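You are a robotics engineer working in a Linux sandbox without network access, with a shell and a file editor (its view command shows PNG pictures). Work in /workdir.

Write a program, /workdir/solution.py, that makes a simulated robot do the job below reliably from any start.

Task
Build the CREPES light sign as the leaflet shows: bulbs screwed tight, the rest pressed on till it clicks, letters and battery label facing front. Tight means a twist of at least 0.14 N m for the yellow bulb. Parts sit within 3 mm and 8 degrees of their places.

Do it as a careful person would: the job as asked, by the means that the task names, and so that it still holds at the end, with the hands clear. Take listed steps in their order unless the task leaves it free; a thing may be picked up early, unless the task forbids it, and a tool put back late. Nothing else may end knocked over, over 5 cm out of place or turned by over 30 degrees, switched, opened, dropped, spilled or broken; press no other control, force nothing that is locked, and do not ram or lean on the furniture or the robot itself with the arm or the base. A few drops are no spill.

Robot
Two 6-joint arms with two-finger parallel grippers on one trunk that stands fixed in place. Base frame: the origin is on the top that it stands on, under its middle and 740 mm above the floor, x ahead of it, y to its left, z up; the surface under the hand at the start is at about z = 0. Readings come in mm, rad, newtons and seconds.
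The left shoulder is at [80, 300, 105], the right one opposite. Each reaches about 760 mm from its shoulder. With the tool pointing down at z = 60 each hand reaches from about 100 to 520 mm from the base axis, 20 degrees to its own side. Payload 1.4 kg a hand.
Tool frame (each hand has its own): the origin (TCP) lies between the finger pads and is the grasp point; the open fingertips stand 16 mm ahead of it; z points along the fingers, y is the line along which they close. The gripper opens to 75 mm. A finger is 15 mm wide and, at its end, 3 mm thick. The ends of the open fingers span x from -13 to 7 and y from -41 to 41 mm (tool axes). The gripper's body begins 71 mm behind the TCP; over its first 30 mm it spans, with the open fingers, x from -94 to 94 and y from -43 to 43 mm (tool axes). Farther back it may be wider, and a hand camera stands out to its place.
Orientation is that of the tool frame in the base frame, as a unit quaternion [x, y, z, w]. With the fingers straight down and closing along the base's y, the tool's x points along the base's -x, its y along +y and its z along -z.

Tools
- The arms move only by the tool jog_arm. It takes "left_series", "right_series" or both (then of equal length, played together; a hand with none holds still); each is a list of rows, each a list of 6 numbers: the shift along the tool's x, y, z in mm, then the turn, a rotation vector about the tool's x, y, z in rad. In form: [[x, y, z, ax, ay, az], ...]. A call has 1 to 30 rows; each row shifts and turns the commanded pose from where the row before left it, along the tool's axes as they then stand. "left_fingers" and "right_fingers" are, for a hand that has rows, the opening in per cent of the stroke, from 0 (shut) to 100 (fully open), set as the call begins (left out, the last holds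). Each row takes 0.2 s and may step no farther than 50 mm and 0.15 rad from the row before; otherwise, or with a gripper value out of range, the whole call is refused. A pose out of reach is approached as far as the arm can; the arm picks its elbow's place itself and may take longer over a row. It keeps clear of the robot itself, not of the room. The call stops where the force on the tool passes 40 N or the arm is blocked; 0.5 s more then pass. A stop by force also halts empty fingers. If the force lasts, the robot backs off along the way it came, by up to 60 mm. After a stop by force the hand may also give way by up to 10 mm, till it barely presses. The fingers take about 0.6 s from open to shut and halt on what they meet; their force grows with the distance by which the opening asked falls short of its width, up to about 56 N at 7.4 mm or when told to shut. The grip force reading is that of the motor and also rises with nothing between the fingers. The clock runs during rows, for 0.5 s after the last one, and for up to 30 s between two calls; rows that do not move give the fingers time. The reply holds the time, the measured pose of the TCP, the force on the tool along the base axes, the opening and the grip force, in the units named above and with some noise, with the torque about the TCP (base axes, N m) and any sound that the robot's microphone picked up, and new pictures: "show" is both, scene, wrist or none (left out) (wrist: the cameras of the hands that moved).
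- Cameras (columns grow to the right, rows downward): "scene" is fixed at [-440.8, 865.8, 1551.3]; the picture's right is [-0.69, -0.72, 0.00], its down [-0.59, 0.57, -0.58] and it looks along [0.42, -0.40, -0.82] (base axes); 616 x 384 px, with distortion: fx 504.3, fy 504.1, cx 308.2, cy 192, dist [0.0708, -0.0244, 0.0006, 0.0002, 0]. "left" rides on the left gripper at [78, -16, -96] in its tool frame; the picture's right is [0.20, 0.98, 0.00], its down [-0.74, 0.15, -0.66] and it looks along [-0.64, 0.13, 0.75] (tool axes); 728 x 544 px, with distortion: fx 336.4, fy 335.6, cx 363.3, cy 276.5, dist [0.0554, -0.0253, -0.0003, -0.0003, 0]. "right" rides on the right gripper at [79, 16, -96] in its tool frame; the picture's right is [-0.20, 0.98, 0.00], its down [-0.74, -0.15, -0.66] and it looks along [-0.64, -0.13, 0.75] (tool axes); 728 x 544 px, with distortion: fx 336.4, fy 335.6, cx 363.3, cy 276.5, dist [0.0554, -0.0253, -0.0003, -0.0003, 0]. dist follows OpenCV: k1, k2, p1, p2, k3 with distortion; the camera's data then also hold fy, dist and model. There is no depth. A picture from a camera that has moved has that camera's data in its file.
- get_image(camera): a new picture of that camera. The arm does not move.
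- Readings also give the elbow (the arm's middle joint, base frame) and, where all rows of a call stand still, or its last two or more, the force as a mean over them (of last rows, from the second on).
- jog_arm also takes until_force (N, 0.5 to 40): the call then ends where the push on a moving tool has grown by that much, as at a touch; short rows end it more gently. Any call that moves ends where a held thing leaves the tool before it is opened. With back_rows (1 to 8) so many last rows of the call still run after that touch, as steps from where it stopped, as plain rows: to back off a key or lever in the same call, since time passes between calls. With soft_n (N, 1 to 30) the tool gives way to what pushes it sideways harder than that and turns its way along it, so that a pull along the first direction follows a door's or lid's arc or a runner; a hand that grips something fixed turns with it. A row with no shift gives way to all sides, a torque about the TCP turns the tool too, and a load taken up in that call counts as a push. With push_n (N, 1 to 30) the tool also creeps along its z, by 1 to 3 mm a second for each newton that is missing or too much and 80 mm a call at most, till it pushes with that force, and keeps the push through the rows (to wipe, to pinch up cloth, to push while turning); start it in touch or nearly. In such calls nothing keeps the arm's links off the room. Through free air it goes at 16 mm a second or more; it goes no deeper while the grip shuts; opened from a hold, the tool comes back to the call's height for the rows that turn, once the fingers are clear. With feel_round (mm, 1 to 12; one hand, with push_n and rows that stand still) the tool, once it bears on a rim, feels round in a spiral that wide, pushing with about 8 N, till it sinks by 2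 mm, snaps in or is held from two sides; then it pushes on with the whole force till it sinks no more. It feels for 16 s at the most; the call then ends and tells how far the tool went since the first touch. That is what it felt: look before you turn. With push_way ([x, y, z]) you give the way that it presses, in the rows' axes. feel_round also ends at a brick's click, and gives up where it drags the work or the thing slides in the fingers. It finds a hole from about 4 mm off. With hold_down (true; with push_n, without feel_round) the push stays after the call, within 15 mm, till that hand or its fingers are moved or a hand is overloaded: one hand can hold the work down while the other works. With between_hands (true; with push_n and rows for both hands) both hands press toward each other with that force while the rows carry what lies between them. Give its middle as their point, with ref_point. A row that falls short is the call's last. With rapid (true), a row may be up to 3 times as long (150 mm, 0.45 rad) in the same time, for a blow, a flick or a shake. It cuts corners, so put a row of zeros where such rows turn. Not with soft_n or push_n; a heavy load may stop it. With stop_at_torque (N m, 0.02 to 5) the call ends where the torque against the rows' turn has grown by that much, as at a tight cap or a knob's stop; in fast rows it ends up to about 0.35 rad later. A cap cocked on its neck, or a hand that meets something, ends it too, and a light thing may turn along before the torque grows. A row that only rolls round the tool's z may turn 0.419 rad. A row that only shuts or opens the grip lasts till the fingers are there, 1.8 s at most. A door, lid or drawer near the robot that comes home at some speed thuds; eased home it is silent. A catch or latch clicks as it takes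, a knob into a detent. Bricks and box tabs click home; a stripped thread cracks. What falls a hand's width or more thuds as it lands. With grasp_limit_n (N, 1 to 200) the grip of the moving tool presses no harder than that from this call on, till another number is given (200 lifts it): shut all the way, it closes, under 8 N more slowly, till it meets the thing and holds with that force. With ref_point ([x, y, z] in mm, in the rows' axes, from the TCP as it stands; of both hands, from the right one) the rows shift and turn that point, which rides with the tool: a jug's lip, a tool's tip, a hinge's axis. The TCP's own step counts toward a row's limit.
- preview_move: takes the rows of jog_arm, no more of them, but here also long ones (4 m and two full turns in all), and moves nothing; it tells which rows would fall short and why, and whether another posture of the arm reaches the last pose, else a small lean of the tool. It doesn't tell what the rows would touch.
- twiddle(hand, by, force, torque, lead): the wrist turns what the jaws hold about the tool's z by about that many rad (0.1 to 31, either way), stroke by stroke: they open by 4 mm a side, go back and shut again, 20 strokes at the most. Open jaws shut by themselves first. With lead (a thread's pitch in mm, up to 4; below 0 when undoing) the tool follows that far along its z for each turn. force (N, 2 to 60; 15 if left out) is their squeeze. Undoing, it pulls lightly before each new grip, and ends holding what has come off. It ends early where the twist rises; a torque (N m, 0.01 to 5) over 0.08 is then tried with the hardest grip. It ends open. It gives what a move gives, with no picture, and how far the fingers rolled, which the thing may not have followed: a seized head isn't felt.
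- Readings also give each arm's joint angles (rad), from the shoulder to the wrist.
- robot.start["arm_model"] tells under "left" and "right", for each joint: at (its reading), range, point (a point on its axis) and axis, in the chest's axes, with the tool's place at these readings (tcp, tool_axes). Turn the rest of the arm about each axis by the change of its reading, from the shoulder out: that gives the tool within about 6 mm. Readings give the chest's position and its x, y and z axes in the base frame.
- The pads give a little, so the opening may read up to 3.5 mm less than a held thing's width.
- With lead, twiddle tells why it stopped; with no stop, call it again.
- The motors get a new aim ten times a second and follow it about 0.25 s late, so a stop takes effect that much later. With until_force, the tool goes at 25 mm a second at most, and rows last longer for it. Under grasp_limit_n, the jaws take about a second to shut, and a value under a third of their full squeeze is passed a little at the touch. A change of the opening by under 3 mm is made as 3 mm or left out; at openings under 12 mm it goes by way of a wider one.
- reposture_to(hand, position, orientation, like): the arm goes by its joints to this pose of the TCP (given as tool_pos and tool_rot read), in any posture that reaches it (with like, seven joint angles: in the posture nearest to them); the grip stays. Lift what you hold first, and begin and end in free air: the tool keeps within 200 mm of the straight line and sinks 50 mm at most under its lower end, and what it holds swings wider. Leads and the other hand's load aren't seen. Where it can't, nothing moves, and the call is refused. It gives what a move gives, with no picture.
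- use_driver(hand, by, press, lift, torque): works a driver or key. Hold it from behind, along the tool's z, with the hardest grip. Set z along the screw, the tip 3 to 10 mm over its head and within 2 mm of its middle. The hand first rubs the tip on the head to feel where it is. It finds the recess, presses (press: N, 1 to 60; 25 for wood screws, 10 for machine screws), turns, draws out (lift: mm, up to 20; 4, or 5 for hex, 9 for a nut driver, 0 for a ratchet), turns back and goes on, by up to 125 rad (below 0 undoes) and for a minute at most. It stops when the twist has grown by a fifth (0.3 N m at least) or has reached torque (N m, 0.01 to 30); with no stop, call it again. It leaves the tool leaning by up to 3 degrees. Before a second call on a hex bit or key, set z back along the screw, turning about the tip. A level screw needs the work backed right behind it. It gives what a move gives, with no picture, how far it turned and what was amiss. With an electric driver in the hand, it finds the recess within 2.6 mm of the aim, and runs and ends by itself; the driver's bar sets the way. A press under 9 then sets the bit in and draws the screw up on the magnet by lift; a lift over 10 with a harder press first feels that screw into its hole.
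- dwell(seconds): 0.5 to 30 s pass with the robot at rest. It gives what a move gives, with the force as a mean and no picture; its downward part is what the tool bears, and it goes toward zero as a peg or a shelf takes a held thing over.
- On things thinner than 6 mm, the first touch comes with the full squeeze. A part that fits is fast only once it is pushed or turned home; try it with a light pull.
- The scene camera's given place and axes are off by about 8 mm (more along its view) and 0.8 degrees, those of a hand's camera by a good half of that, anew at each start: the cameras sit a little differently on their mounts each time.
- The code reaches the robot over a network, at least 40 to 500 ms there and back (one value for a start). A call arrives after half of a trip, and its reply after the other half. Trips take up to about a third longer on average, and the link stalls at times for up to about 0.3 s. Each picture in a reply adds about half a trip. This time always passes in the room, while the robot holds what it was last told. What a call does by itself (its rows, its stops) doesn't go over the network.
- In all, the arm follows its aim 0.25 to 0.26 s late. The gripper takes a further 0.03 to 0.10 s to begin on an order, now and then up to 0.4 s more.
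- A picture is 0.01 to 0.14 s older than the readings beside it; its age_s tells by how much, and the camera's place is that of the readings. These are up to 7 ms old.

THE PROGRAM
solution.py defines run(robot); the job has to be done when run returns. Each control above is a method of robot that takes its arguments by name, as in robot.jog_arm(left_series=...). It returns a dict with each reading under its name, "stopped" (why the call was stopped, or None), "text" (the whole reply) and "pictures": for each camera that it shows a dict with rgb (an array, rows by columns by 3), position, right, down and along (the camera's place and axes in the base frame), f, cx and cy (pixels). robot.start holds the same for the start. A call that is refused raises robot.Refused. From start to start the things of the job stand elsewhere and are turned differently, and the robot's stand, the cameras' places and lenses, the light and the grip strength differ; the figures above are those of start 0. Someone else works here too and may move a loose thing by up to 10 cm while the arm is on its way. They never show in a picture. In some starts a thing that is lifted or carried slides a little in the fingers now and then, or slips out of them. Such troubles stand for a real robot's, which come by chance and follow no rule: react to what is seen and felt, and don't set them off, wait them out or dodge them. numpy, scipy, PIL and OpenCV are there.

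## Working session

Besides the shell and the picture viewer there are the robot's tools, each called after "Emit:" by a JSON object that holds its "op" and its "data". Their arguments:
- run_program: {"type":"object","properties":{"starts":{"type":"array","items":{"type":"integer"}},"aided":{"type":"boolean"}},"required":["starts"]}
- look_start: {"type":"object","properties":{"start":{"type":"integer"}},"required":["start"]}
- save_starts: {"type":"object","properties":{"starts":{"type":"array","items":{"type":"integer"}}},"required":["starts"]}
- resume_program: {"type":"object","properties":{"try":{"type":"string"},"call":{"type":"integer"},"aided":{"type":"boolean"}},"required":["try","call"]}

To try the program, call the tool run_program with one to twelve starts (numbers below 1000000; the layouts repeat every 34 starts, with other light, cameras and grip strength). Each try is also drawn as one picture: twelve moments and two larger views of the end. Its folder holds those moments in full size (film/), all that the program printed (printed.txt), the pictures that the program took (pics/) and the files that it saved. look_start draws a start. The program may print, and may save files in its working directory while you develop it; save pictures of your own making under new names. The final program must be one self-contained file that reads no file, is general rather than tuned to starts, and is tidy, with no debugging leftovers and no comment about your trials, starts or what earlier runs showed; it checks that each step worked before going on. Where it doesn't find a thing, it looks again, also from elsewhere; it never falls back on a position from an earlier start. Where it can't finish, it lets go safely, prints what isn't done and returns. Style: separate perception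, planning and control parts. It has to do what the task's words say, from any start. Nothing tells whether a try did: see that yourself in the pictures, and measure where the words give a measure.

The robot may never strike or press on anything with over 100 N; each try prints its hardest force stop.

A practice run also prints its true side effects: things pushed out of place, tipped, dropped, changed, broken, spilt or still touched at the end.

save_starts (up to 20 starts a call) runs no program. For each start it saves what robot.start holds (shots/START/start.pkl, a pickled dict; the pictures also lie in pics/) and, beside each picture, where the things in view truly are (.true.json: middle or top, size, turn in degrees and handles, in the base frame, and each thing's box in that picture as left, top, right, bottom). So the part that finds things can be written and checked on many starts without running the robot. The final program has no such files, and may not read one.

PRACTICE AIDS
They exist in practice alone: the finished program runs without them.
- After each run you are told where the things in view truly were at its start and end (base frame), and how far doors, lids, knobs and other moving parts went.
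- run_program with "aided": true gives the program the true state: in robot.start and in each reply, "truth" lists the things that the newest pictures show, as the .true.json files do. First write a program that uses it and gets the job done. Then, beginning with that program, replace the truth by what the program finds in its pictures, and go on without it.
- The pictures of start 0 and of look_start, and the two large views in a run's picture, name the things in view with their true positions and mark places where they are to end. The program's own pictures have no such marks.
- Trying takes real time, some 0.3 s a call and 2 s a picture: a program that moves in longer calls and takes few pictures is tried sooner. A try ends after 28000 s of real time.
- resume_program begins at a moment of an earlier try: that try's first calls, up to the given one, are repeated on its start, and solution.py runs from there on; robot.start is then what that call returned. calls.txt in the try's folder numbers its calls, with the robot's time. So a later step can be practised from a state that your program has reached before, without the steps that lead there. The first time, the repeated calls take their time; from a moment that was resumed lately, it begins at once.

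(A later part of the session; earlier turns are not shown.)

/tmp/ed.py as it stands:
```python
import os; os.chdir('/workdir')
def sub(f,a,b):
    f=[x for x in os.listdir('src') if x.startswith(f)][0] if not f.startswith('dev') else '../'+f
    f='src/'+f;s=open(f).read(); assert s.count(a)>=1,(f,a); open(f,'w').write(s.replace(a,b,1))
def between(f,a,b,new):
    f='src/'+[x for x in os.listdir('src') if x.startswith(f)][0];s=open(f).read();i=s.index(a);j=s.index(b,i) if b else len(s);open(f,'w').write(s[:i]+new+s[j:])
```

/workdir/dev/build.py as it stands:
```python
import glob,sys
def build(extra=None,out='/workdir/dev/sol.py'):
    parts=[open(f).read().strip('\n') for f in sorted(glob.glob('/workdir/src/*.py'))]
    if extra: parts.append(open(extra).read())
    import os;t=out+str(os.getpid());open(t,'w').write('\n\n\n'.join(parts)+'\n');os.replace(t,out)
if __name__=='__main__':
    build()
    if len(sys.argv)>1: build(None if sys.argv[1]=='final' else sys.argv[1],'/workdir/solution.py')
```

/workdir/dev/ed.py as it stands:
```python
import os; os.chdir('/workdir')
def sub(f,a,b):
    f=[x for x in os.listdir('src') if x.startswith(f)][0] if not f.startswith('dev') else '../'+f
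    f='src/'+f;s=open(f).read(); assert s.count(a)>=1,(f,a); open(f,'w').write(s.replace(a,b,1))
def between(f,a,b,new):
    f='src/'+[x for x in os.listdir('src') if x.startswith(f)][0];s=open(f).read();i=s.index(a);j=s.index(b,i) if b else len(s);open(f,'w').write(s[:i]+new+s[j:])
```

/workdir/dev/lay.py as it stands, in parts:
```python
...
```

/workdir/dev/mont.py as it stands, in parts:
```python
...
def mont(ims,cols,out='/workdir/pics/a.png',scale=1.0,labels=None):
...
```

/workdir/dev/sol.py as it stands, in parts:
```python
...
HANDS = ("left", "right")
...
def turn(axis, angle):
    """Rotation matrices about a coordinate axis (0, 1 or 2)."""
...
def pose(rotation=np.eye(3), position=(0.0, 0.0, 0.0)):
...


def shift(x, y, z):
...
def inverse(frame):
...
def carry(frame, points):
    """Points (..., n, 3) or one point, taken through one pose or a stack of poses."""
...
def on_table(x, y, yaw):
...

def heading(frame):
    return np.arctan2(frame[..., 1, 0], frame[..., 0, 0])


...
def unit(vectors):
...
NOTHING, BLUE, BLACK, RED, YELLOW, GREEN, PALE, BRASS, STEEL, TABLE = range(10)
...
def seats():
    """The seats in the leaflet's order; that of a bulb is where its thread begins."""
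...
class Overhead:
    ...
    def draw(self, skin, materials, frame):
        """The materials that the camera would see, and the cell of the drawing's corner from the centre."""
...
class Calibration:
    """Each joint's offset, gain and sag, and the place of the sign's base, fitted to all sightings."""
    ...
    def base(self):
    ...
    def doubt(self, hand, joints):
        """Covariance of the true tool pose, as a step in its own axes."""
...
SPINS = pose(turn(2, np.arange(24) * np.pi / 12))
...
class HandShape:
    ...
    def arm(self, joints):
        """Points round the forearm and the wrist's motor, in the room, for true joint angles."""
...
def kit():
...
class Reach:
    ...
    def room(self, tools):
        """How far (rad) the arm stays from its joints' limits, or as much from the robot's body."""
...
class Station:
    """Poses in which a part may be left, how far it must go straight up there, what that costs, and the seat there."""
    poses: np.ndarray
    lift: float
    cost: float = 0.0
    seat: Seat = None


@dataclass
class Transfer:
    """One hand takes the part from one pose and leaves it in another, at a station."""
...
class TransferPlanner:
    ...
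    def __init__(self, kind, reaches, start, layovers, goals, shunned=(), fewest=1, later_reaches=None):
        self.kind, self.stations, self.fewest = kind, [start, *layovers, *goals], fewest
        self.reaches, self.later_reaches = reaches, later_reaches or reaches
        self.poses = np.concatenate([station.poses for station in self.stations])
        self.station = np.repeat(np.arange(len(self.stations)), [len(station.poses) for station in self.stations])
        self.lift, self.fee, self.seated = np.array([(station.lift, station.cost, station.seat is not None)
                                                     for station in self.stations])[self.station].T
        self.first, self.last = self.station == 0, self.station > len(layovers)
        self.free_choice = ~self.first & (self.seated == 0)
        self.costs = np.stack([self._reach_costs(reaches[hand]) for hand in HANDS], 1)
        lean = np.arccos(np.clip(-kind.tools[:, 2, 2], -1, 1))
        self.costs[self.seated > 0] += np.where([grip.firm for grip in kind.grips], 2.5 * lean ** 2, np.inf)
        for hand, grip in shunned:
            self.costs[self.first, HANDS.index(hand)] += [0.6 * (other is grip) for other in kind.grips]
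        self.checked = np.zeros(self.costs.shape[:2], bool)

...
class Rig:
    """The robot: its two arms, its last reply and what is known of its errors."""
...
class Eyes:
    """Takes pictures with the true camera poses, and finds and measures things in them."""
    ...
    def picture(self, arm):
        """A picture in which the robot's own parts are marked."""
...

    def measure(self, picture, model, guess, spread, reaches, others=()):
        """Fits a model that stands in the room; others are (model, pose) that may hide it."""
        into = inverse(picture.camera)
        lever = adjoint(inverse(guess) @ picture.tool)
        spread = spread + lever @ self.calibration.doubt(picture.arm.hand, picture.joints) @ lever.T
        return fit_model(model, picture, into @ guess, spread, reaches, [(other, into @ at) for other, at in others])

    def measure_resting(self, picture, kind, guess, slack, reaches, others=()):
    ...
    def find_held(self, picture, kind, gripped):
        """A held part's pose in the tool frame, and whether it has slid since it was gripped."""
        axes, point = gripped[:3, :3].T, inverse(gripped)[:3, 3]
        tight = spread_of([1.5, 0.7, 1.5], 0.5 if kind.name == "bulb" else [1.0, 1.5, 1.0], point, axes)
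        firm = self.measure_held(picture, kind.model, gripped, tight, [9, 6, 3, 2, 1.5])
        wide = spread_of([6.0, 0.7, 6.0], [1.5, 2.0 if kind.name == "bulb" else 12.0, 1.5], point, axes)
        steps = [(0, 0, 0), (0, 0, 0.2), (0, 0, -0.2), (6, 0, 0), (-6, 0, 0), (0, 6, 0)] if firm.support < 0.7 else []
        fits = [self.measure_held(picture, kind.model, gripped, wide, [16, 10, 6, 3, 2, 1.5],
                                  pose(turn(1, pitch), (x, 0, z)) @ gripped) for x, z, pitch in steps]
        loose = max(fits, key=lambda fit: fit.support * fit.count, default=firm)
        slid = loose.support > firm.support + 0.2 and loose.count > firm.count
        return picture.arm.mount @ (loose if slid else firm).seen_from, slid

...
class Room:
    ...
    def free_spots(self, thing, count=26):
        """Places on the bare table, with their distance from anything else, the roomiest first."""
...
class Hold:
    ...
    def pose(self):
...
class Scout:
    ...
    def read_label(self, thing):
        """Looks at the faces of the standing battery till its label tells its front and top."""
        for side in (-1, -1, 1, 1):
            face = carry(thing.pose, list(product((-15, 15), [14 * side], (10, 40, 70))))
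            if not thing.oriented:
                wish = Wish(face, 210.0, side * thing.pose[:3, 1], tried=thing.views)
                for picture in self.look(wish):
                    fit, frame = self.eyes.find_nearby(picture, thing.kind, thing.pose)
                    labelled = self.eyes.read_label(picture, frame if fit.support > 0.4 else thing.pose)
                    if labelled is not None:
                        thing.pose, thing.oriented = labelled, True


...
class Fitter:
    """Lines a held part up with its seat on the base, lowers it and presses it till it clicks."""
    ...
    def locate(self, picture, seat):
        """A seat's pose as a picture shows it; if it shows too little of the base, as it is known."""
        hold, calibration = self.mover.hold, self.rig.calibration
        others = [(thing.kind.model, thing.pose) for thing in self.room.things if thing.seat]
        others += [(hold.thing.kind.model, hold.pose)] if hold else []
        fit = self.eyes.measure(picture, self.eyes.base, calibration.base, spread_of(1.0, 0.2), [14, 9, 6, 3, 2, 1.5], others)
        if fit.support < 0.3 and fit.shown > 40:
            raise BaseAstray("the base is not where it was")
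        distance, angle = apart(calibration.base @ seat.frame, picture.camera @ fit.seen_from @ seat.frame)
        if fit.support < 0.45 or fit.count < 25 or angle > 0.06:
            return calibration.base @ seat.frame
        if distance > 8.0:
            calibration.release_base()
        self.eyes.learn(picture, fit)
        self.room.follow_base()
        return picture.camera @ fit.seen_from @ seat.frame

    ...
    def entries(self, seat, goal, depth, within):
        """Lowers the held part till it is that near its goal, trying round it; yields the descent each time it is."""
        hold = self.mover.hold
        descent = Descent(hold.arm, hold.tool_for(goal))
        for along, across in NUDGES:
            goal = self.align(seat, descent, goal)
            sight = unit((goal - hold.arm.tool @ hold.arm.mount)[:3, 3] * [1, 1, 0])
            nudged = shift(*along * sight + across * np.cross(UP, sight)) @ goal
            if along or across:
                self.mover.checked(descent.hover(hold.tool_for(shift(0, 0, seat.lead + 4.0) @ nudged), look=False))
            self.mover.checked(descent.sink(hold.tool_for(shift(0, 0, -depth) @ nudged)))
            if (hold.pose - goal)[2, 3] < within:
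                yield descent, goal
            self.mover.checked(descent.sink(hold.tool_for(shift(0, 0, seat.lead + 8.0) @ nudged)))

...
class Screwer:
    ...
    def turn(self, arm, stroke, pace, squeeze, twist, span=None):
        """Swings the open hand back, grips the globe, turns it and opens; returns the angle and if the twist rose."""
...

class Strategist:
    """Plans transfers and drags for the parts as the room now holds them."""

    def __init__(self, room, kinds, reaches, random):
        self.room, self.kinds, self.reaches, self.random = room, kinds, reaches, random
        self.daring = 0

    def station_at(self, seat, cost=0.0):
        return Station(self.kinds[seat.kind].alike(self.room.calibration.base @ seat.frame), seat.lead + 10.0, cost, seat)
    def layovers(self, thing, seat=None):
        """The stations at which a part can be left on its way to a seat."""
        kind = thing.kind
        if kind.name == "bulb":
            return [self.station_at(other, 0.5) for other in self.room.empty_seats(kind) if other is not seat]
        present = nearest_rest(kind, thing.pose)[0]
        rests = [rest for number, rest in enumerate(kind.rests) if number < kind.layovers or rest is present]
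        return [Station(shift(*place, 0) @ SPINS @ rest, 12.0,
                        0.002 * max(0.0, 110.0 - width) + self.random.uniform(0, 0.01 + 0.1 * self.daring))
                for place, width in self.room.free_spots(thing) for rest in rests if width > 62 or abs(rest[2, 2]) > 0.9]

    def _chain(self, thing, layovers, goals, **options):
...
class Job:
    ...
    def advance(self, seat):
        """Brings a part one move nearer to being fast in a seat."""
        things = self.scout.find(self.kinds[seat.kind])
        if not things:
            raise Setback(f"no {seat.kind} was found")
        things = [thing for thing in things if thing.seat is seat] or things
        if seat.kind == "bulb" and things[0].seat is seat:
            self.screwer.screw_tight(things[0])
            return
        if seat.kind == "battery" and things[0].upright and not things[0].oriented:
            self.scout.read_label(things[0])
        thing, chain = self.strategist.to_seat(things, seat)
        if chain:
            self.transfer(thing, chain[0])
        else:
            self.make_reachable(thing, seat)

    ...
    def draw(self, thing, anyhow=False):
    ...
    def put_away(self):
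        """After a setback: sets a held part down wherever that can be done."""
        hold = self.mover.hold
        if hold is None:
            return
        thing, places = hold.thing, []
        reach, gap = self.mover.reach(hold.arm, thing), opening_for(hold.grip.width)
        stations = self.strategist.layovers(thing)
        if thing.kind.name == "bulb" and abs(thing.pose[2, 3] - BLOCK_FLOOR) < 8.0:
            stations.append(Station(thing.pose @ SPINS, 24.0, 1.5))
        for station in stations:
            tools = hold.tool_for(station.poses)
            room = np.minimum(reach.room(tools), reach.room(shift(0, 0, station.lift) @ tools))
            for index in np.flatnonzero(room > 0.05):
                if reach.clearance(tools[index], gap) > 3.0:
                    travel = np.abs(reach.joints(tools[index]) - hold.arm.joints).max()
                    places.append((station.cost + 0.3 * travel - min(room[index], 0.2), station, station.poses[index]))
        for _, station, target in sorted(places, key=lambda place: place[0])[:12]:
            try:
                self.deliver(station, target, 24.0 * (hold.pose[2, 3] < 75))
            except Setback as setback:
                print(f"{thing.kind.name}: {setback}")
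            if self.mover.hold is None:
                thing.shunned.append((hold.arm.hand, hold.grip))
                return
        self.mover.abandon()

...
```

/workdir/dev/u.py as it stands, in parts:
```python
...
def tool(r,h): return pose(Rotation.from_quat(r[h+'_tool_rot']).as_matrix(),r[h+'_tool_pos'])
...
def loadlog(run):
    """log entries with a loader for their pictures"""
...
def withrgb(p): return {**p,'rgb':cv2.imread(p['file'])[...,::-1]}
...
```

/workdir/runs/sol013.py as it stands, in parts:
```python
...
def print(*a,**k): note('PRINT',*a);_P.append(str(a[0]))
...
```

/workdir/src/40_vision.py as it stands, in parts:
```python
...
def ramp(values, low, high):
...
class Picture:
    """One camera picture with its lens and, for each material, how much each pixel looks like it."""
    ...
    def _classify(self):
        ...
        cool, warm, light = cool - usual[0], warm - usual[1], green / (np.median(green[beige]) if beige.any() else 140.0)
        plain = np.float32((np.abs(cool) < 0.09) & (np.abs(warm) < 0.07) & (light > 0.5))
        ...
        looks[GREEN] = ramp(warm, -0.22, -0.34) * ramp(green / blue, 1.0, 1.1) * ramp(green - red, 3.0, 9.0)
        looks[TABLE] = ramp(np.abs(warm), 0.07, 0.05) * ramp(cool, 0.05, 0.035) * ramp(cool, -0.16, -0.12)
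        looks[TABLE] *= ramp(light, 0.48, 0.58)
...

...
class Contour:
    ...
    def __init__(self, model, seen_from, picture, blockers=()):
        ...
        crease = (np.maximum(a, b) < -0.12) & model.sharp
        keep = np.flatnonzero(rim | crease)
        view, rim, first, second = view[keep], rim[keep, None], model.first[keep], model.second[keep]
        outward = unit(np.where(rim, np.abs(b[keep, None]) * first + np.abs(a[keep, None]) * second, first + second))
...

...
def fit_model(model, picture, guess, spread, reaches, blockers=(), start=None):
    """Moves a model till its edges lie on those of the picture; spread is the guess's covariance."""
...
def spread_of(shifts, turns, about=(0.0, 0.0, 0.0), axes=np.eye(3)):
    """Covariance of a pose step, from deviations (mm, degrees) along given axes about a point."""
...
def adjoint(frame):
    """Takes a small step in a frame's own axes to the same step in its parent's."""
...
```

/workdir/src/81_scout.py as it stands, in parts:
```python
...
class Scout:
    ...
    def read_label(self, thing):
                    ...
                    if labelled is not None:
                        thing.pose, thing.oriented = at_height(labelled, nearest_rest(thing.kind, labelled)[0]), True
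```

```bash
cd /workdir/dev; grep -h "  sink" ../runs/013_*/notes.txt | python3 -c "
import sys,re,numpy as np
A=np.array([[float(x) for x in re.findall(r'-?\d+\.\d*',l.split('sink')[1].split(']')[0])] for l in sys.stdin])
A=A[A[:,2]<13];print(len(A),np.sort(np.hypot(A[:,0],A[:,1]).round(1))[::-1][:25],np.sort(np.hypot(A[:,3],A[:,4]).round(1))[::-1][:12])"
cat > lb.py <<'EOF'
"""lb.py runs..: evaluates Fitter.locate on the datasets"""
from u import *
K=kit()
class FA:
    pass
def setup(r):
    C=Calibration();C.values=r['values'].copy();C.spread=r['spread'].copy();C.sightings=[1]
    rig=Rig.__new__(Rig);rig.calibration=C;rig.arms={}
    for h in HANDS:
        a=FA();a.hand=h;a.joints=r['joints'] if h==r['hand'] else r['other'];a.gap=r['gap'];a.mount=r['mount'];rig.arms[h]=a
    rig.shot=lambda h:withrgb(r['pic']);global E
    if 'E' not in globals(): E=Eyes(rig,K)
    E.rig,E.calibration=rig,C
    p=E.picture(rig.arms[r['hand']])
    others=[(K[n].model,T) for n,T,s in r['things'] if s]
    if r['hold']: others.append((K[r['hold'][0]].model,p.tool@r['hold'][1]))
    return E,p,others
def terr(r,p,base):
    """error of part-to-seat offset, in base axes"""
    if not r['hold'] or not r['truth']: return None
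    n=r['hold'][0];w={'bulb':'yellow'}.get(n,n if len(n)>1 else 'letter '+n.lower());seat=seats()[r['seat']]
    mid=carry(p.tool@r['hold'][1],K[n].model.middle);T=[t for t in r['truth'] if w in t['name']];B=r['B']
    if not T: return None
    t=min(T,key=lambda t:norm(np.array(t['centre'])-mid))
    return carry(inverse(base),mid)-carry(inverse(B),np.array(t['centre'],float))
def load(run):
    D=pickle.load(open(f'/workdir/runs/{run}/ds.pkl','rb'));L=pickle.load(open(f'/workdir/runs/{run}/log.pkl','rb'))
    b=[t for n,kw,o in L for t in o.get('truth') or [] if 'base' in t['name']][0]
    for r in D: r['B']=on_table(*b['centre'][:2],np.radians(b['yaw']+90));r['run']=run
    return D
if __name__=='__main__':
  for run in sys.argv[1:]:
    for r in load(run):
        E,p,others=setup(r);C=E.calibration;seat=seats()[r['seat']]
        f=E.measure(p,E.base,C.base,spread_of(1.0,0.2),[14,9,6,3,2,1.5],others)
        fs=[f];into=inverse(p.camera)
        lever=adjoint(inverse(C.base)@p.tool);sp=spread_of(3.0,0.5,seat.frame[:3,3])+lever@C.doubt(p.arm.hand,p.joints)@lever.T
        for x,y in ((0,0),(4,0),(-4,0),(0,4),(0,-4)):
            fs.append(fit_model(E.base,p,into@C.base,sp,[6,3,2,1.5] if x or y else [14,9,6,3,2,1.5],[(m,into@T) for m,T in others],into@C.base@shift(x,y,0)))
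        g=max(fs,key=lambda f:f.support)
        e=[terr(r,p,p.camera@x.seen_from) for x in (f,g)]
        print(r['i'],seat.name[:8],' '.join('%.2f'%x.support for x in fs),f.count,e[0] if e[0] is None else e[0].round(1),(inverse(f.seen_from@seat.frame)@g.seen_from@seat.frame)[:3,3].round(1))
EOF
timeout 550 python3 lb.py 013_start13 | cut -c1-120
```

```text
60 [16.5  3.2  2.6  2.4  2.1  1.9  1.8  1.7  1.7  1.7  1.6  1.6  1.6  1.4
  1.4  1.3  1.2  1.2  1.1  1.   1.   0.9  0.9  0.9  0.9] [3.7 0.8 0.8 0.7 0.7 0.6 0.6 0.5 0.5 0.4 0.4 0.4]
27 bulb 1 0.83 0.83 0.83 0.83 0.84 0.83 313 [ -68.5 -147.1    0.1] [-0. -0. -0.]
29 bulb 1 0.84 0.84 0.84 0.84 0.84 0.84 290 [ -66.6 -147.1   -0.3] [0. 0. 0.]
30 bulb 1 0.84 0.84 0.84 0.84 0.84 0.84 292 [ -66.7 -146.7   -0.4] [-0. -0.  0.]
31 bulb 1 0.83 0.83 0.83 0.83 0.83 0.83 282 [ -68.4 -149.     0.3] [ 0. -0. -0.]
36 bulb 1 0.81 0.81 0.81 0.81 0.81 0.81 297 None [-0. -0.  0.]
66 bulb 1 0.88 0.89 0.89 0.89 0.88 0.89 632 None [-0. -0.  0.]
73 bulb 2 0.76 0.76 0.76 0.76 0.75 0.76 617 [  1.1 -82.6  -0.8] [-0.  0.  0.]
75 bulb 2 0.73 0.73 0.73 0.73 0.73 0.73 481 [  2.3 -80.2   0.1] [-0.  0.  0.]
76 bulb 2 0.72 0.72 0.72 0.72 0.72 0.72 489 [  2.5 -78.7  -0.4] [-0.  0.  0.]
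77 bulb 2 0.74 0.74 0.74 0.74 0.74 0.74 502 [  3.6 -76.8   0.2] [-0.  0.  0.]
82 bulb 2 0.81 0.81 0.81 0.81 0.81 0.81 328 None [-0.  0. -0.]
112 bulb 2 0.83 0.83 0.83 0.83 0.83 0.83 507 None [-0.  0.  0.]
119 bulb 3 0.80 0.79 0.79 0.79 0.79 0.79 313 [ 69.2 -13.    0.1] [-0.  0.  0.]
121 bulb 3 0.86 0.86 0.86 0.86 0.86 0.86 282 [ 70.  -12.2   0.2] [ 0.  0. -0.]
122 bulb 3 0.82 0.83 0.82 0.82 0.82 0.83 294 [75.5 -6.9  0.6] [ 0.  -0.   0.1]
123 bulb 3 0.84 0.85 0.85 0.85 0.85 0.85 291 [75.7 -5.3 -0.1] [-0.  -0.   0.1]
128 bulb 3 0.67 0.67 0.67 0.67 0.67 0.67 461 None [-0.  0. -0.]
158 bulb 3 0.75 0.75 0.75 0.75 0.75 0.75 665 None [-0.  0. -0.]
163 bulb 4 0.83 0.84 0.84 0.84 0.84 0.84 407 [145.8  68.2   0. ] [0.  0.  0.1]
165 bulb 4 0.83 0.83 0.83 0.46 0.83 0.84 291 [148.6  67.3  -0. ] [-0.   0.   0.1]
166 bulb 4 0.82 0.82 0.82 0.47 0.82 0.82 292 [148.8  69.   -0.3] [0.  0.  0.1]
167 bulb 4 0.85 0.85 0.85 0.53 0.85 0.85 304 [147.6  68.1  -0.5] [-0.   0.   0.1]
171 bulb 4 0.70 0.70 0.70 0.70 0.70 0.70 510 None [0. 0. 0.]
201 bulb 4 0.76 0.77 0.77 0.77 0.77 0.77 429 None [ 0. -0.  0.]
215 knob 0.90 0.90 0.90 0.90 0.90 0.90 169 [-134.4 -216.    -0.3] [0. 0. 0.]
217 knob 0.77 0.76 0.76 0.76 0.76 0.76 108 [-135.2 -216.6   -1. ] [ 0.  0. -0.]
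218 knob 0.78 0.77 0.78 0.77 0.77 0.77 105 [-135.5 -215.3   -0.8] [-0. -0.  0.]
300 battery 0.47 0.47 0.57 0.47 0.47 0.47 170 [222.8 139.4   0. ] [4.  0.1 0. ]
302 battery 0.46 0.45 0.56 0.45 0.45 0.45 121 [220.3 136.1  -0.2] [4.3 0.1 0.4]
303 battery 0.46 0.47 0.57 0.47 0.47 0.47 134 [218.1 135.1  -0.6] [4.  0.1 0.4]
304 battery 0.47 0.45 0.55 0.45 0.45 0.45 138 [219.2 133.7   0.3] [4.1 0.2 0.3]
305 battery 0.46 0.46 0.57 0.46 0.46 0.46 130 [219.7 136.8  -0.6] [4.2 0.1 0.4]
306 battery 0.43 0.43 0.54 0.42 0.43 0.43 119 [220.3 135.3   0.3] [4.2 0.2 0.3]
313 battery 0.46 0.45 0.56 0.45 0.45 0.45 133 [221.3 127.1  -3.8] [4.5 0.1 0.3]
347 letter 1 0.83 0.85 0.84 0.84 0.84 0.84 245 [-205.9 -110.5   -0.1] [ 0.1 -0.   0.1]
349 letter 1 0.82 0.82 0.82 0.82 0.82 0.82 240 [-197.  -111.     0.5] [ 0.  0. -0.]
350 letter 1 0.82 0.82 0.82 0.82 0.82 0.82 238 [-198.4 -109.9   -0.6] [-0.  0.  0.]
351 letter 1 0.84 0.83 0.82 0.82 0.83 0.82 238 [-201.7 -111.6    0.8] [ 0. -0.  0.]
352 letter 1 0.84 0.83 0.83 0.84 0.84 0.83 240 [-200.7 -110.8    0.1] [ 0.  -0.   0.1]
380 letter 2 0.81 0.82 0.82 0.82 0.82 0.82 356 [-142.2  -41.6    0.5] [-0.  0. -0.]
382 letter 2 0.79 0.80 0.80 0.80 0.80 0.80 181 [-135.1  -48.8    0.5] [ 0.   0.  -0.2]
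383 letter 2 0.74 0.74 0.74 0.74 0.74 0.74 189 [-134.4  -47.6    0.3] [ 0. -0.  0.]
384 letter 2 0.79 0.78 0.78 0.78 0.78 0.78 194 [-137.9  -47.9   -0.2] [ 0.  0. -0.]
410 letter 3 0.86 0.87 0.87 0.86 0.86 0.87 309 [-78.9  17.2   0.5] [ 0.  -0.   0.1]
412 letter 3 0.78 0.77 0.77 0.77 0.77 0.77 271 [-74.1  12.2   0.1] [-0.  0. -0.]
413 letter 3 0.73 0.74 0.74 0.74 0.74 0.74 249 [-76.4  12.4  -0.2] [ 0.  -0.   0.4]
414 letter 3 0.76 0.76 0.76 0.76 0.76 0.76 252 [-76.   14.   -0.2] [-0.  -0.   0.2]
441 letter 4 0.88 0.87 0.87 0.87 0.87 0.87 174 [-17.1  76.   -0.4] [ 0. -0.  0.]
443 letter 4 0.88 0.89 0.89 0.89 0.88 0.89 180 [-9.8 74.9 -0.1] [ 0.   0.1 -0.3]
444 letter 4 0.88 0.88 0.88 0.88 0.88 0.88 185 [-12.3  76.9  -0.4] [ 0.   0.1 -0.2]
447 letter 4 0.90 0.90 0.90 0.90 0.90 0.90 181 [-12.6  76.1   0.1] [ 0. -0.  0.]
448 letter 4 0.89 0.90 0.90 0.90 0.90 0.90 183 [-13.1  75.8   0.1] [ 0.1  0.1 -0.2]
481 letter 5 0.79 0.79 0.79 0.79 0.79 0.79 273 [ 50.8 137.3  -1.1] [ 0. -0. -0.]
483 letter 5 0.81 0.81 0.81 0.81 0.81 0.81 236 [ 50.4 140.6  -1.2] [-0.   0.   0.1]
484 letter 5 0.80 0.80 0.80 0.80 0.80 0.80 238 [ 49.5 138.1  -0.5] [ 0.1 -0.   0. ]
485 letter 5 0.81 0.82 0.81 0.82 0.82 0.81 239 [ 48.3 137.8  -0.8] [ 0.  -0.   0.1]
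505 letter 6 0.79 0.79 0.79 0.79 0.79 0.79 282 [109.9 200.1  -1.3] [ 0.   0.  -0.1]
507 letter 6 0.82 0.82 0.82 0.82 0.82 0.82 251 [112.9 200.7  -0.6] [ 0.  -0.  -0.1]
508 letter 6 0.82 0.82 0.82 0.82 0.82 0.82 248 [110.3 201.4  -0.3] [-0.  0. -0.]
509 letter 6 0.81 0.81 0.81 0.81 0.81 0.81 245 [109.7 200.3  -0.7] [-0.  0. -0.]
```

```bash
cd /workdir/dev; sed -i "s/np.radians(b\['yaw'\]+90)/np.radians(b['yaw'])/" lb.py; cat > t2.py <<'EOF'
from lb import *
ims=[]
for r in load('013_start13'):
    if r['i'] in (300,303):
        E,p,others=setup(r);C=E.calibration;into=inverse(p.camera)
        for x in (0,4):
            f=fit_model(E.base,p,into@C.base,spread_of(3,.5),[6,3,2,1.5],[(m,into@T) for m,T in others],into@C.base@shift(x,0,0))
            print(terr(r,p,p.camera@f.seen_from))
            ims.append(draw(p,[(E.base,f.seen_from)],zoom=2,crop=(150,0,650,330)))
mont(ims,2,scale=.7)
EOF
python3 t2.py
```

```text
[ 3.8   0.2  -0.19]
[-0.16  0.15  0.09]
[ 3.13 -0.03 -0.82]
[-0.93 -0.34 -0.99]
```

View /workdir/pics/a.png

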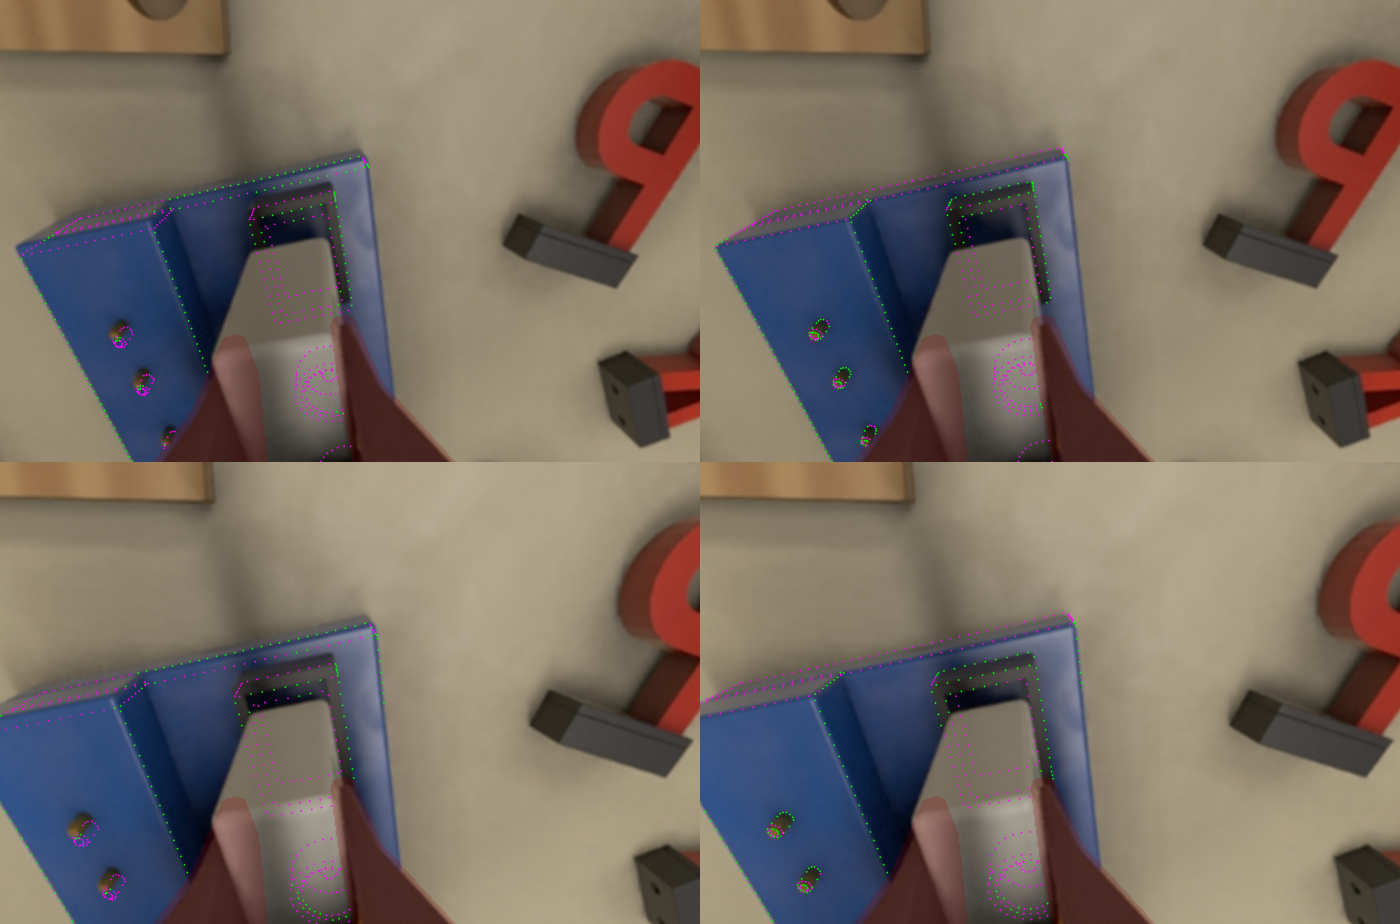

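```bash
cd /workdir/dev; cat > e2.py <<'EOF'
from ed import *
sub('10','''def heading(frame):''','''def at_height(frame, other):
    """A pose, moved up or down to the height of another."""
    return shift(0, 0, other[2, 3] - frame[2, 3]) @ frame


def heading(frame):''')
sub('40','''        keep = np.flatnonzero(rim | crease)
''','''        mirroring = (model.material == BLUE) & (np.where(rim, np.minimum(a, b), np.maximum(a, b)) > -0.25)
        keep = np.flatnonzero((rim | crease) & ~mirroring)
''')
sub('65','''    cost: float = 0.0
    seat: Seat = None


@dataclass
class Transfer:''','''    cost: np.ndarray = 0.0
    seat: Seat = None

    def __post_init__(self):
        self.cost = np.zeros(len(self.poses)) + self.cost


@dataclass
class Transfer:''')
sub('65','''        self.lift, self.fee, self.seated = np.array([(station.lift, station.cost, station.seat is not None)
                                                     for station in self.stations])[self.station].T
''','''        self.lift, self.seated = np.array([(station.lift, station.seat is not None) for station in self.stations])[self.station].T
        self.fee = np.concatenate([station.cost for station in self.stations])
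''')
sub('86','''        return [Station(shift(*place, 0) @ SPINS @ rest, 12.0,
                        0.002 * max(0.0, 110.0 - width) + self.random.uniform(0, 0.01 + 0.1 * self.daring))
                for place, width in self.room.free_spots(thing) for rest in rests if width > 62 or abs(rest[2, 2]) > 0.9]
''','''        stations = [Station(shift(*place, 0) @ SPINS @ rest, 12.0,
                            0.002 * max(0.0, 110.0 - width) + self.random.uniform(0, 0.01 + 0.1 * self.daring))
                    for place, width in self.room.free_spots(thing) for rest in rests if width > 62 or abs(rest[2, 2]) > 0.9]
        if kind.name == "battery" and not thing.oriented:
            for station in stations:
                station.cost += 1.5 * ~label_shows(station.poses)
        return stations
''')
sub('86','''class Strategist:''','''def label_shows(frames):
    """Whether the hands' cameras can see the front of a battery that has these poses."""
    sideways = np.sum(frames[..., :2, 1] * unit(frames[..., :2, 3]), -1) > -0.1
    return sideways & (np.abs(frames[..., 2, 2]) > 0.9) | (frames[..., 2, 1] < -0.9)


class Strategist:''')
sub('90','station.cost + 0.3 * travel','station.cost[index] + 0.3 * travel')
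sub('90','''        if seat.kind == "battery" and things[0].upright and not things[0].oriented:
''','''        if seat.kind == "battery" and not things[0].oriented and (things[0].upright or label_shows(things[0].pose)):
''')
sub('81','''        """Looks at the faces of the standing battery till its label tells its front and top."""
        for side in (-1, -1, 1, 1):
            face = carry(thing.pose, list(product((-15, 15), [14 * side], (10, 40, 70))))
            if not thing.oriented:
''','''        """Looks at the battery till its label tells its front and top; else the label is on the side not seen."""
        for side in (-1, -1, 1, 1) if thing.upright else (-1, -1):
            face = carry(thing.pose, list(product((-15, 15), [14 * side], (10, 40, 70))))
            if not thing.oriented:
''')
sub('81','''thing.kind, labelled)[0]), True
''','''thing.kind, labelled)[0]), True
        if not thing.oriented and label_shows(thing.pose):
            thing.pose = thing.pose @ pose(turn(2, np.pi))
''')
sub('82','''            if (hold.pose - goal)[2, 3] < within:
''','''            if (hold.pose - goal)[2, 3] < within and norm((hold.pose - nudged)[:2, 3]) < 6.0:
''')
sub('75','''        steps = [(0, 0, 0), (0, 0, 0.2), (0, 0, -0.2), (6, 0, 0), (-6, 0, 0), (0, 6, 0)] if firm.support < 0.7 else []
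''','''        steps = [(0, 0, 0), (0, 0, 0.2), (0, 0, -0.2), (6, 0, 0), (-6, 0, 0), (0, 6, 0)] if firm.support < 0.7 else []
        steps += [(0, 0, 0.5), (0, 0, -0.5), (0, 14, 0)] if firm.support < 0.4 else []
''')
sub('75','''    def measure(self, picture, model, guess, spread, reaches, others=()):
        """Fits a model that stands in the room; others are (model, pose) that may hide it."""
''','''    def measure(self, picture, model, guess, spread, reaches, others=(), start=np.eye(4)):
        """Fits a model that stands in the room; others are (model, pose) that may hide it; start is a first step."""
''')
sub('75','''        return fit_model(model, picture, into @ guess, spread, reaches, [(other, into @ at) for other, at in others])
''','''        blockers = [(other, into @ at) for other, at in others]
        return fit_model(model, picture, into @ guess, spread, reaches, blockers, into @ guess @ start)

    def measure_base(self, picture, others):
        """Fits the base from nearby, and from a little to each side if that does not meet its edges well."""
        fits = [self.measure(picture, self.base, self.calibration.base, spread_of(1.0, 0.2), [14, 9, 6, 3, 2, 1.5], others)]
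        if fits[0].support < 0.7:
            fits += [self.measure(picture, self.base, self.calibration.base, spread_of(3.0, 0.4), [6, 3, 2, 1.5], others,
                                  shift(x, y, 0)) for x, y in ((4, 0), (-4, 0), (0, 4), (0, -4))]
        return max(fits, key=lambda fit: fit.support + 0.03 * (fit is fits[0]))
''')
sub('82','''        fit = self.eyes.measure(picture, self.eyes.base, calibration.base, spread_of(1.0, 0.2), [14, 9, 6, 3, 2, 1.5], others)
''','''        fit = self.eyes.measure_base(picture, others)
''')
EOF
python3 e2.py; cat > t3.py <<'EOF'
from lb import *
for run in sys.argv[1:]:
    rows=[]
    for r in load(run):
        E,p,others=setup(r);seat=seats()[r['seat']]
        f=E.measure_base(p,others);e=terr(r,p,p.camera@f.seen_from);old=terr(r,p,r['result']@inverse(seat.frame)@np.eye(4))
        rows.append((r['i'],seat.name,r['support'],f.support,f.count,e))
    for name in dict.fromkeys(x[1] for x in rows):
        R=[x for x in rows if x[1]==name];e=[x[5] for x in R if x[5] is not None]
        print(run[4:],name[:8],'old %.2f new %.2f n %d'%(min(x[2] for x in R),min(x[3] for x in R),min(x[4] for x in R)),np.mean(e,0).round(1) if e else '',np.ptp(e,axis=0).round(1) if e else '')
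EOF
ls ../runs/013_*/ds.pkl; timeout 570 python3 t3.py 013_start13 013_start5
```

```text
../runs/013_start13/ds.pkl
../runs/013_start5/ds.pkl
start13 bulb 1 old 0.81 new 0.81 n 282 [ 0.5  0.  -0. ] [0.3 0.4 0.6]
start13 bulb 2 old 0.72 new 0.72 n 314 [ 0.1 -0.3 -0.2] [1.4 0.9 1.1]
start13 bulb 3 old 0.67 new 0.67 n 282 [ 0.4 -0.1  0.2] [0.6 0.4 0.7]
start13 bulb 4 old 0.70 new 0.70 n 288 [-0.3  0.2 -0.2] [0.2 0.3 0.5]
start13 knob old 0.77 new 0.76 n 103 [-0.4  0.1 -0.7] [0.4 0.7 0.8]
start13 battery old 0.43 new 0.81 n 149 [ 0.8  0.4 -0.8] [8.7 2.  4.1]
start13 letter 1 old 0.82 new 0.82 n 238 [0.3 0.2 0.1] [1.5 0.5 1.4]
start13 letter 2 old 0.74 new 0.74 n 181 [-0.1  0.3  0.3] [0.5 0.3 0.7]
start13 letter 3 old 0.73 new 0.73 n 249 [ 0.2 -0.   0. ] [0.7 0.8 0.7]
start13 letter 4 old 0.88 new 0.88 n 174 [ 0.   0.9 -0.2] [0.7 0.3 0.5]
start13 letter 5 old 0.79 new 0.79 n 236 [-0.2 -0.1 -0.9] [0.9 0.7 0.6]
start13 letter 6 old 0.79 new 0.79 n 245 [-0.1 -0.1 -0.7] [0.6 0.9 0.9]
start5 bulb 1 old 0.73 new 0.76 n 340 [-1.1  1.8 -0.6] [0.5 0.8 1.6]
start5 bulb 2 old 0.72 new 0.74 n 359 [-0.6  1.  -0.2] [0.7 0.5 0.8]
start5 bulb 3 old 0.69 new 0.69 n 295 [ 0.5  0.3 -0.8] [0.5 0.8 0.4]
start5 bulb 4 old 0.72 new 0.72 n 290 [-0.9  0.3 -0.8] [0.6 0.6 0.8]
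start5 knob old 0.68 new 0.68 n 110 [-0.8  0.8 -1.3] [0.6 0.9 1. ]
start5 battery old 0.67 new 0.79 n 341 [-1.  -0.4  0.8] [0.9 1.  0.4]
start5 letter 1 old 0.78 new 0.78 n 211 [-0.3  1.1  0.9] [0.4 1.  0.5]
start5 letter 2 old 0.80 new 0.80 n 225 [ 0.1  1.5 -0.2] [0.4 0.9 0.4]
start5 letter 3 old 0.78 new 0.78 n 181 [ 1.2  1.3 -0.7] [0.9 0.6 1.2]
start5 letter 4 old 0.77 new 0.77 n 208 [-0.4  0.5 -0.3] [0.1 0.3 0.5]
start5 letter 5 old 0.70 new 0.70 n 207 [-1.   0.5 -1.3] [0.6 0.7 1.2]
start5 letter 6 old 0.65 new 0.65 n 182 [-0.7  0.6 -1.3] [0.6 1.1 0.3]
```

```bash
cd /workdir/dev; grep -h "label (" ../runs/013_*/notes.txt; grep -l "label (" ../runs/013_*/notes.txt; cat > t1.py <<'EOF'
from u import *
import re,os
ims=[]
for s in (5,9,13,22):
    L=loadlog(f'013_start{s}')
    for l in open(f'/workdir/runs/013_start{s}/notes.txt'):
        if 'label (' in l:
            p=Picture(withrgb(list(L[int(l.split()[0])][2]['pictures'].values())[0]));g=cv2.blur(p.looks[GREEN],(15,15))[:430];y,x=np.unravel_index(g.argmax(),g.shape)
            y,x=max(y,80),np.clip(x,80,640);s_=np.s_[y-80:y+80,x-80:x+80]
            ims+=[np.uint8(p.rgb[s_][...,::-1]),np.dstack([p.looks[PALE][s_],p.looks[GREEN][s_],p.looks[BLACK][s_]])]
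mont(ims,4,scale=1.4)
EOF
python3 t1.py
```

```text
294 935s   label (np.float64(1.0), np.float64(1.0))
249 759s   label (np.float64(1.0), np.float64(1.0))
247 776s   label (np.float64(-1.0), np.float64(1.0))
263 852s   label (np.float64(1.0), np.float64(1.0))
../runs/013_start13/notes.txt
../runs/013_start22/notes.txt
../runs/013_start5/notes.txt
../runs/013_start9/notes.txt
```

View /workdir/pics/a.png

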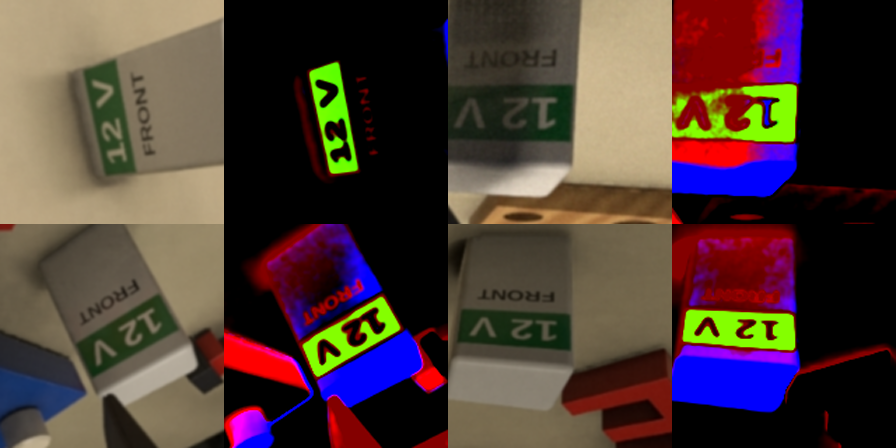

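```bash
cd /workdir/dev; cat > e3.py <<'EOF'
from ed import *
sub('40','''        looks[TABLE] = ramp(np.abs(warm), 0.07''','''        looks[PALE] = np.maximum(looks[PALE], looks[GREEN])
        looks[TABLE] = ramp(np.abs(warm), 0.07''')
EOF
python3 e3.py; awk '$1>=430' ../runs/013_start22/notes.txt | grep -v "  " | cut -c1-150 | head -60; grep -E "ASIDE" ../runs/013_start22/notes.txt | head; ls ../runs/013_start22; cat dry.py
```

```text
443 1262s DONE letter 5 (E)
445 1272s look 300.00 ('left', [396.0, 93.0, 370.0])
445 1272s things
447 1282s look 300.00 ('right', [392.0, -129.0, 343.0])
447 1282s things
449 1291s look 300.00 ('left', [384.0, 118.0, 334.0])
449 1291s things
450 1304s look 300.00 ('left', [386.0, -82.0, 355.0])
450 1304s things
459 1345s look 300.00 ('right', [382.0, -82.0, 402.0])
459 1345s things
475 1410s PRINT letter 6 (S): the S was not gripped
487 1442s PRINT letter 6 (S): the S was not gripped
491 1449s PRINT letter 6 (S): the S was not gripped
491 1449s FAILED letter 6 (S)
492 1452s PRINT Not done: letter 6 (S)
492 1452s real 3995.26 cpu 191.03
27 128s ASIDE S [497.   4.  13.] None
27 128s ASIDE P [573. 308.  13.] None
30 141s ASIDE S [497.   4.  13.] None
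265 795s ASIDE S [497.   4.  13.] None
265 795s ASIDE S [497.   4.  13.] None
calls.txt
film
film.png
log.pkl
notes.txt
pics
printed.txt
solution.py
"""dry run: python3 dry.py [-v] layouts... ; kinematic robot, true-pose eyes"""
from u import *
import sol,builtins,traceback,types
from lay import layout
V='-v' in sys.argv
W=types.SimpleNamespace()
def say(*a):
    W.log.append(' '.join(map(str,a)))
    if V: builtins.print('%4d'%W.robot.t,*a,flush=True)
sol.print=lambda *a:(W.bad.append(str(a[0])),say('PRINT',*a))
class Fake:
    class Refused(Exception): pass
    def __init__(s):
        s.T={h:pose(turn(1,np.pi),[397,298*SIDE[h],132]) for h in HANDS};s.gap={h:75. for h in HANDS};s.t=0;s.n=0;s.pics=0;s.start=s.reply(None)
    def reply(s,stopped):
        o={'stopped':stopped,'pictures':{h:None for h in HANDS}}
        for h in HANDS: o.update({h+'_tool_pos':s.T[h][:3,3].copy(),h+'_tool_rot':Rotation.from_matrix(s.T[h][:3,:3]).as_quat(),h+'_finger_gap':s.gap[h]})
        return o
    def jog_arm(s,**kw):
        h=[h for h in HANDS if h+'_series' in kw][0];s.t+=.8;s.n+=1;s.pics+='show' in kw
        if h+'_fingers' in kw:
            g=kw[h+'_fingers']*.75;s.gap[h]=W.width-1 if g==0 and 'grasp_limit_n' in kw else g;s.t+=.7
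        for r in kw[h+'_series']:
            new=s.T[h]@from_step(np.array(r));s.t+=.2
            if 'stop_at_torque' in kw:
                W.turned-=Rotation.from_matrix(new[:3,:3]@s.T[h][:3,:3].T).as_rotvec()[2]
                if W.turned>19: W.turned=19;return s.reply('the torque grew')
            W.sweep+=[blend(s.T[h],new,k) for k in (.33,.66,1)];s.T[h]=new;q=arm_joints(h,new)
            if joint_room(q)<-.05: W.warn.add('joint%d'%np.argmin(np.minimum(q-JOINT_LOW,JOINT_HIGH-q)));say('joint limit',h,np.degrees(q).round())
            if body_gap(h,q)<-3: W.warn.add('body');say('body',h,body_gap(h,q))
        collide(s,h);return s.reply(None)
def collide(s,h):
    T=np.array(W.sweep);W.sweep=[];job=W.job;hold=job.mover.hold
    if not job.rig.calibration.sightings or sys._getframe(4).f_code.co_name=='bear': return
    H=W.true.copy();sh=job.rig.arms[h].shape
    for t in job.room.things+job.room.lost:
        if not(hold and t is hold.thing) and t is not W.target: stamp_points(H,carry(t.pose,t.kind.skin))
    for n,P in (('hand',carry(T,sh.opened(s.gap[h]))),('arm',sh.arm(arm_joints(h,T))))+((('load',carry(T,carry(hold.in_tool,hold.thing.kind.shell))),) if hold and hold.arm.hand==h and sys._getframe(4).f_code.co_name in('move','travel') else ()):
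        P=P[9:] if n=='load' and len(P)>9 and hold.thing.kind.name=='bulb' else P;d=(P[...,2]-H[map_cells(P)]);k=np.unravel_index(d.argmin(),d.shape)
        if d.min()<-3: W.warn.add('HIT-'+n);say('HIT',n,h,P[k].round(),d.min().round(),[sys._getframe(k).f_code.co_name for k in (4,5,6,7)])
def mount(s,arm):
    y=-SIDE[arm.hand];R=np.array([[-.2*y,.98,0],[-.74,-.15*y,-.66],[-.64,-.13*y,.75]]).T
    arm.mount=pose(Rotation.from_matrix(R).as_matrix(),[78,16*y,-96]);arm.mount_support=1
Eyes.find_mount=mount
class Pic:
    def __init__(s,arm): s.arm=arm;s.camera=arm.tool@arm.mount
    def pixels_of(s,p): return p
    def shows(s,p): return np.ones(len(p))
Eyes.picture=lambda s,arm:Pic(arm)
def survey(s):
    K=s.eyes.kinds;L=W.L;room=s.room;b=[t for t in L if 'sign base' in t['name']][0];C=s.rig.calibration
    C.values[-3:]=*b['centre'][:2],np.radians(b['yaw']);C.sightings=[None]
    for t in L:
        n=t['name'];c=t['centre'];T=on_table(c[0],c[1],np.radians(t['yaw']))
        k=K[n[7].upper()] if 'letter' in n else K['battery'] if 'battery' in n else K['knob'] if 'knob' in n else K['bulb'] if 'yellow' in n else None
        if k and room.lacks(k) and not any(norm(o.middle[:2]-c[:2])<10 for o in room.things): room.enter(Thing(k,T@k.rests[0]))
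    for k in K.values():
        if room.lacks(k): W.warn.add('truth lacks '+k.name)
    H=cv2.dilate(truemap([t for t in L if 'block' not in t['name']]),disc(8))[::2,::2];lv=np.array(LEVELS+(TALLEST,))
    room.ceiling[:]=lv[np.searchsorted(lv,np.minimum(H,TALLEST))];room.ceiling[:52]=TALLEST
    W.true=np.zeros(MAP_SHAPE,np.int16)
    for arm in s.rig.arms.values(): s.mover.rise(arm,325)
    W.robot.t=100;W.true=truemap(L);stamp_points(W.true,carry(C.base,room.base_skin))
Scout.survey=survey
Scout.look_round=lambda s,w,any_rest=False:(say('look round',len(s.look(w))),setattr(W,'word',W.word+'?'))
def find_lost(s):
    for t in list(s.room.lost):
        for arm in s.rig.arms.values(): s.mover.rise(arm,125.)
        s.look(Wish(table_points(t.middle,130,26),270));s.room.lost.remove(t);s.room.enter(Thing(t.kind,t.pose))
Scout.find_lost=find_lost
Eyes.find_nearby=lambda s,p,k,g,*a:(Fit(g,None,1.,99,99),g)
def label(s,p,frame):
    m=s.kinds['battery'].model.middle;true=frame@shift(*m)@pose(W.flip)@shift(*-m)
    if unit(p.camera[:3,3]-carry(true,[0,-14,56]))@-true[:3,1]>.2: W.flip=np.eye(3);return true
Eyes.read_label=label
def sight(s,arm,thing,source): thing.pose=source;return source
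Mover.sight=sight;Mover.regard=lambda s,p:None
Fitter.locate=lambda s,p,seat:s.rig.calibration.base@seat.frame
Eyes.find_on_seat=lambda s,p,k,seat,place:-W.turned/19*11.5
def wrapm(cls,name,before):
    old=getattr(cls,name)
    def new(s,*a,**k): before(s,*a,**k);return old(s,*a,**k)
    setattr(cls,name,new)
def lean(T): return '%d'%np.degrees(np.arccos(np.clip(-T[2,2],-1,1)))
def take(s,t,tr):
    W.width=tr.grip.width;W.turned=0;W.word+=('+'+t.kind.name[0] if sys._getframe(3).f_code.co_name=='move_aside' else '')+tr.hand[0]+(lean(tr.grip.tool) if tr.station.seat else '')
    say('take',t.kind.name,tr.hand,t.middle.round(),lean(tr.source@tr.grip.tool),'->',tr.target[:3,3].round(),lean(tr.target@tr.grip.tool),'up' if tr.target[2,2]>.9 else 'lying')
wrapm(Mover,'take',take)
wrapm(Mover,'sight',lambda s,a,t,*x:setattr(W,'target',t));wrapm(Screwer,'inspect',lambda s,a,t:setattr(W,'target',t))
wrapm(Mover,'travel',lambda s,*a,**k:setattr(W,'target',None))
wrapm(Mover,'drag',lambda s,t,d:(say('drag',t.kind.name,d.hand,t.middle.round(),d.pull.round(),lean(d.tool)),setattr(W,'word',W.word+'~%s%s/%d'%(t.kind.name[0],lean(d.tool),norm(d.pull)))))
wrapm(Descent,'bear',lambda s,*a:setattr(s.arm.rig,'heard','snap'))
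wrapm(Screwer,'turn',lambda s,arm,st,*a,**k:(setattr(W,'width',39),setattr(W,'word',W.word+'.')))
wrapm(Job,'fill',lambda s,seat:setattr(W,'word',W.word+' '+seat.kind[:2]+':'))
def dry(n,flip):
    W.__dict__.update(L=layout(n),robot=Fake(),log=[],bad=[],warn=set(),word='',turned=0,width=0,flip=turn(1,np.pi*flip));t=time.process_time()
    W.sweep=[];W.target=None;job=W.job=Job(W.robot)
    try: job.build()
    except Setback as x: W.bad.append('STOP '+str(x))
    except Exception: traceback.print_exc()
    left=[s.name for s in job.open_seats()]
    builtins.print(n,'OK' if not left else 'FAIL %s'%left,'%ds %dc %dp cpu%d'%(W.robot.t,W.robot.n,W.robot.pics,time.process_time()-t),W.word.replace('.',''),*W.warn,len(W.bad),*sorted(set(W.bad))[:3],flush=True)
    return job
if __name__=='__main__':
    for n in [int(a) for a in sys.argv[1:] if a!='-v'] or range(34): dry(n%34,(n+n//34)%2)
```

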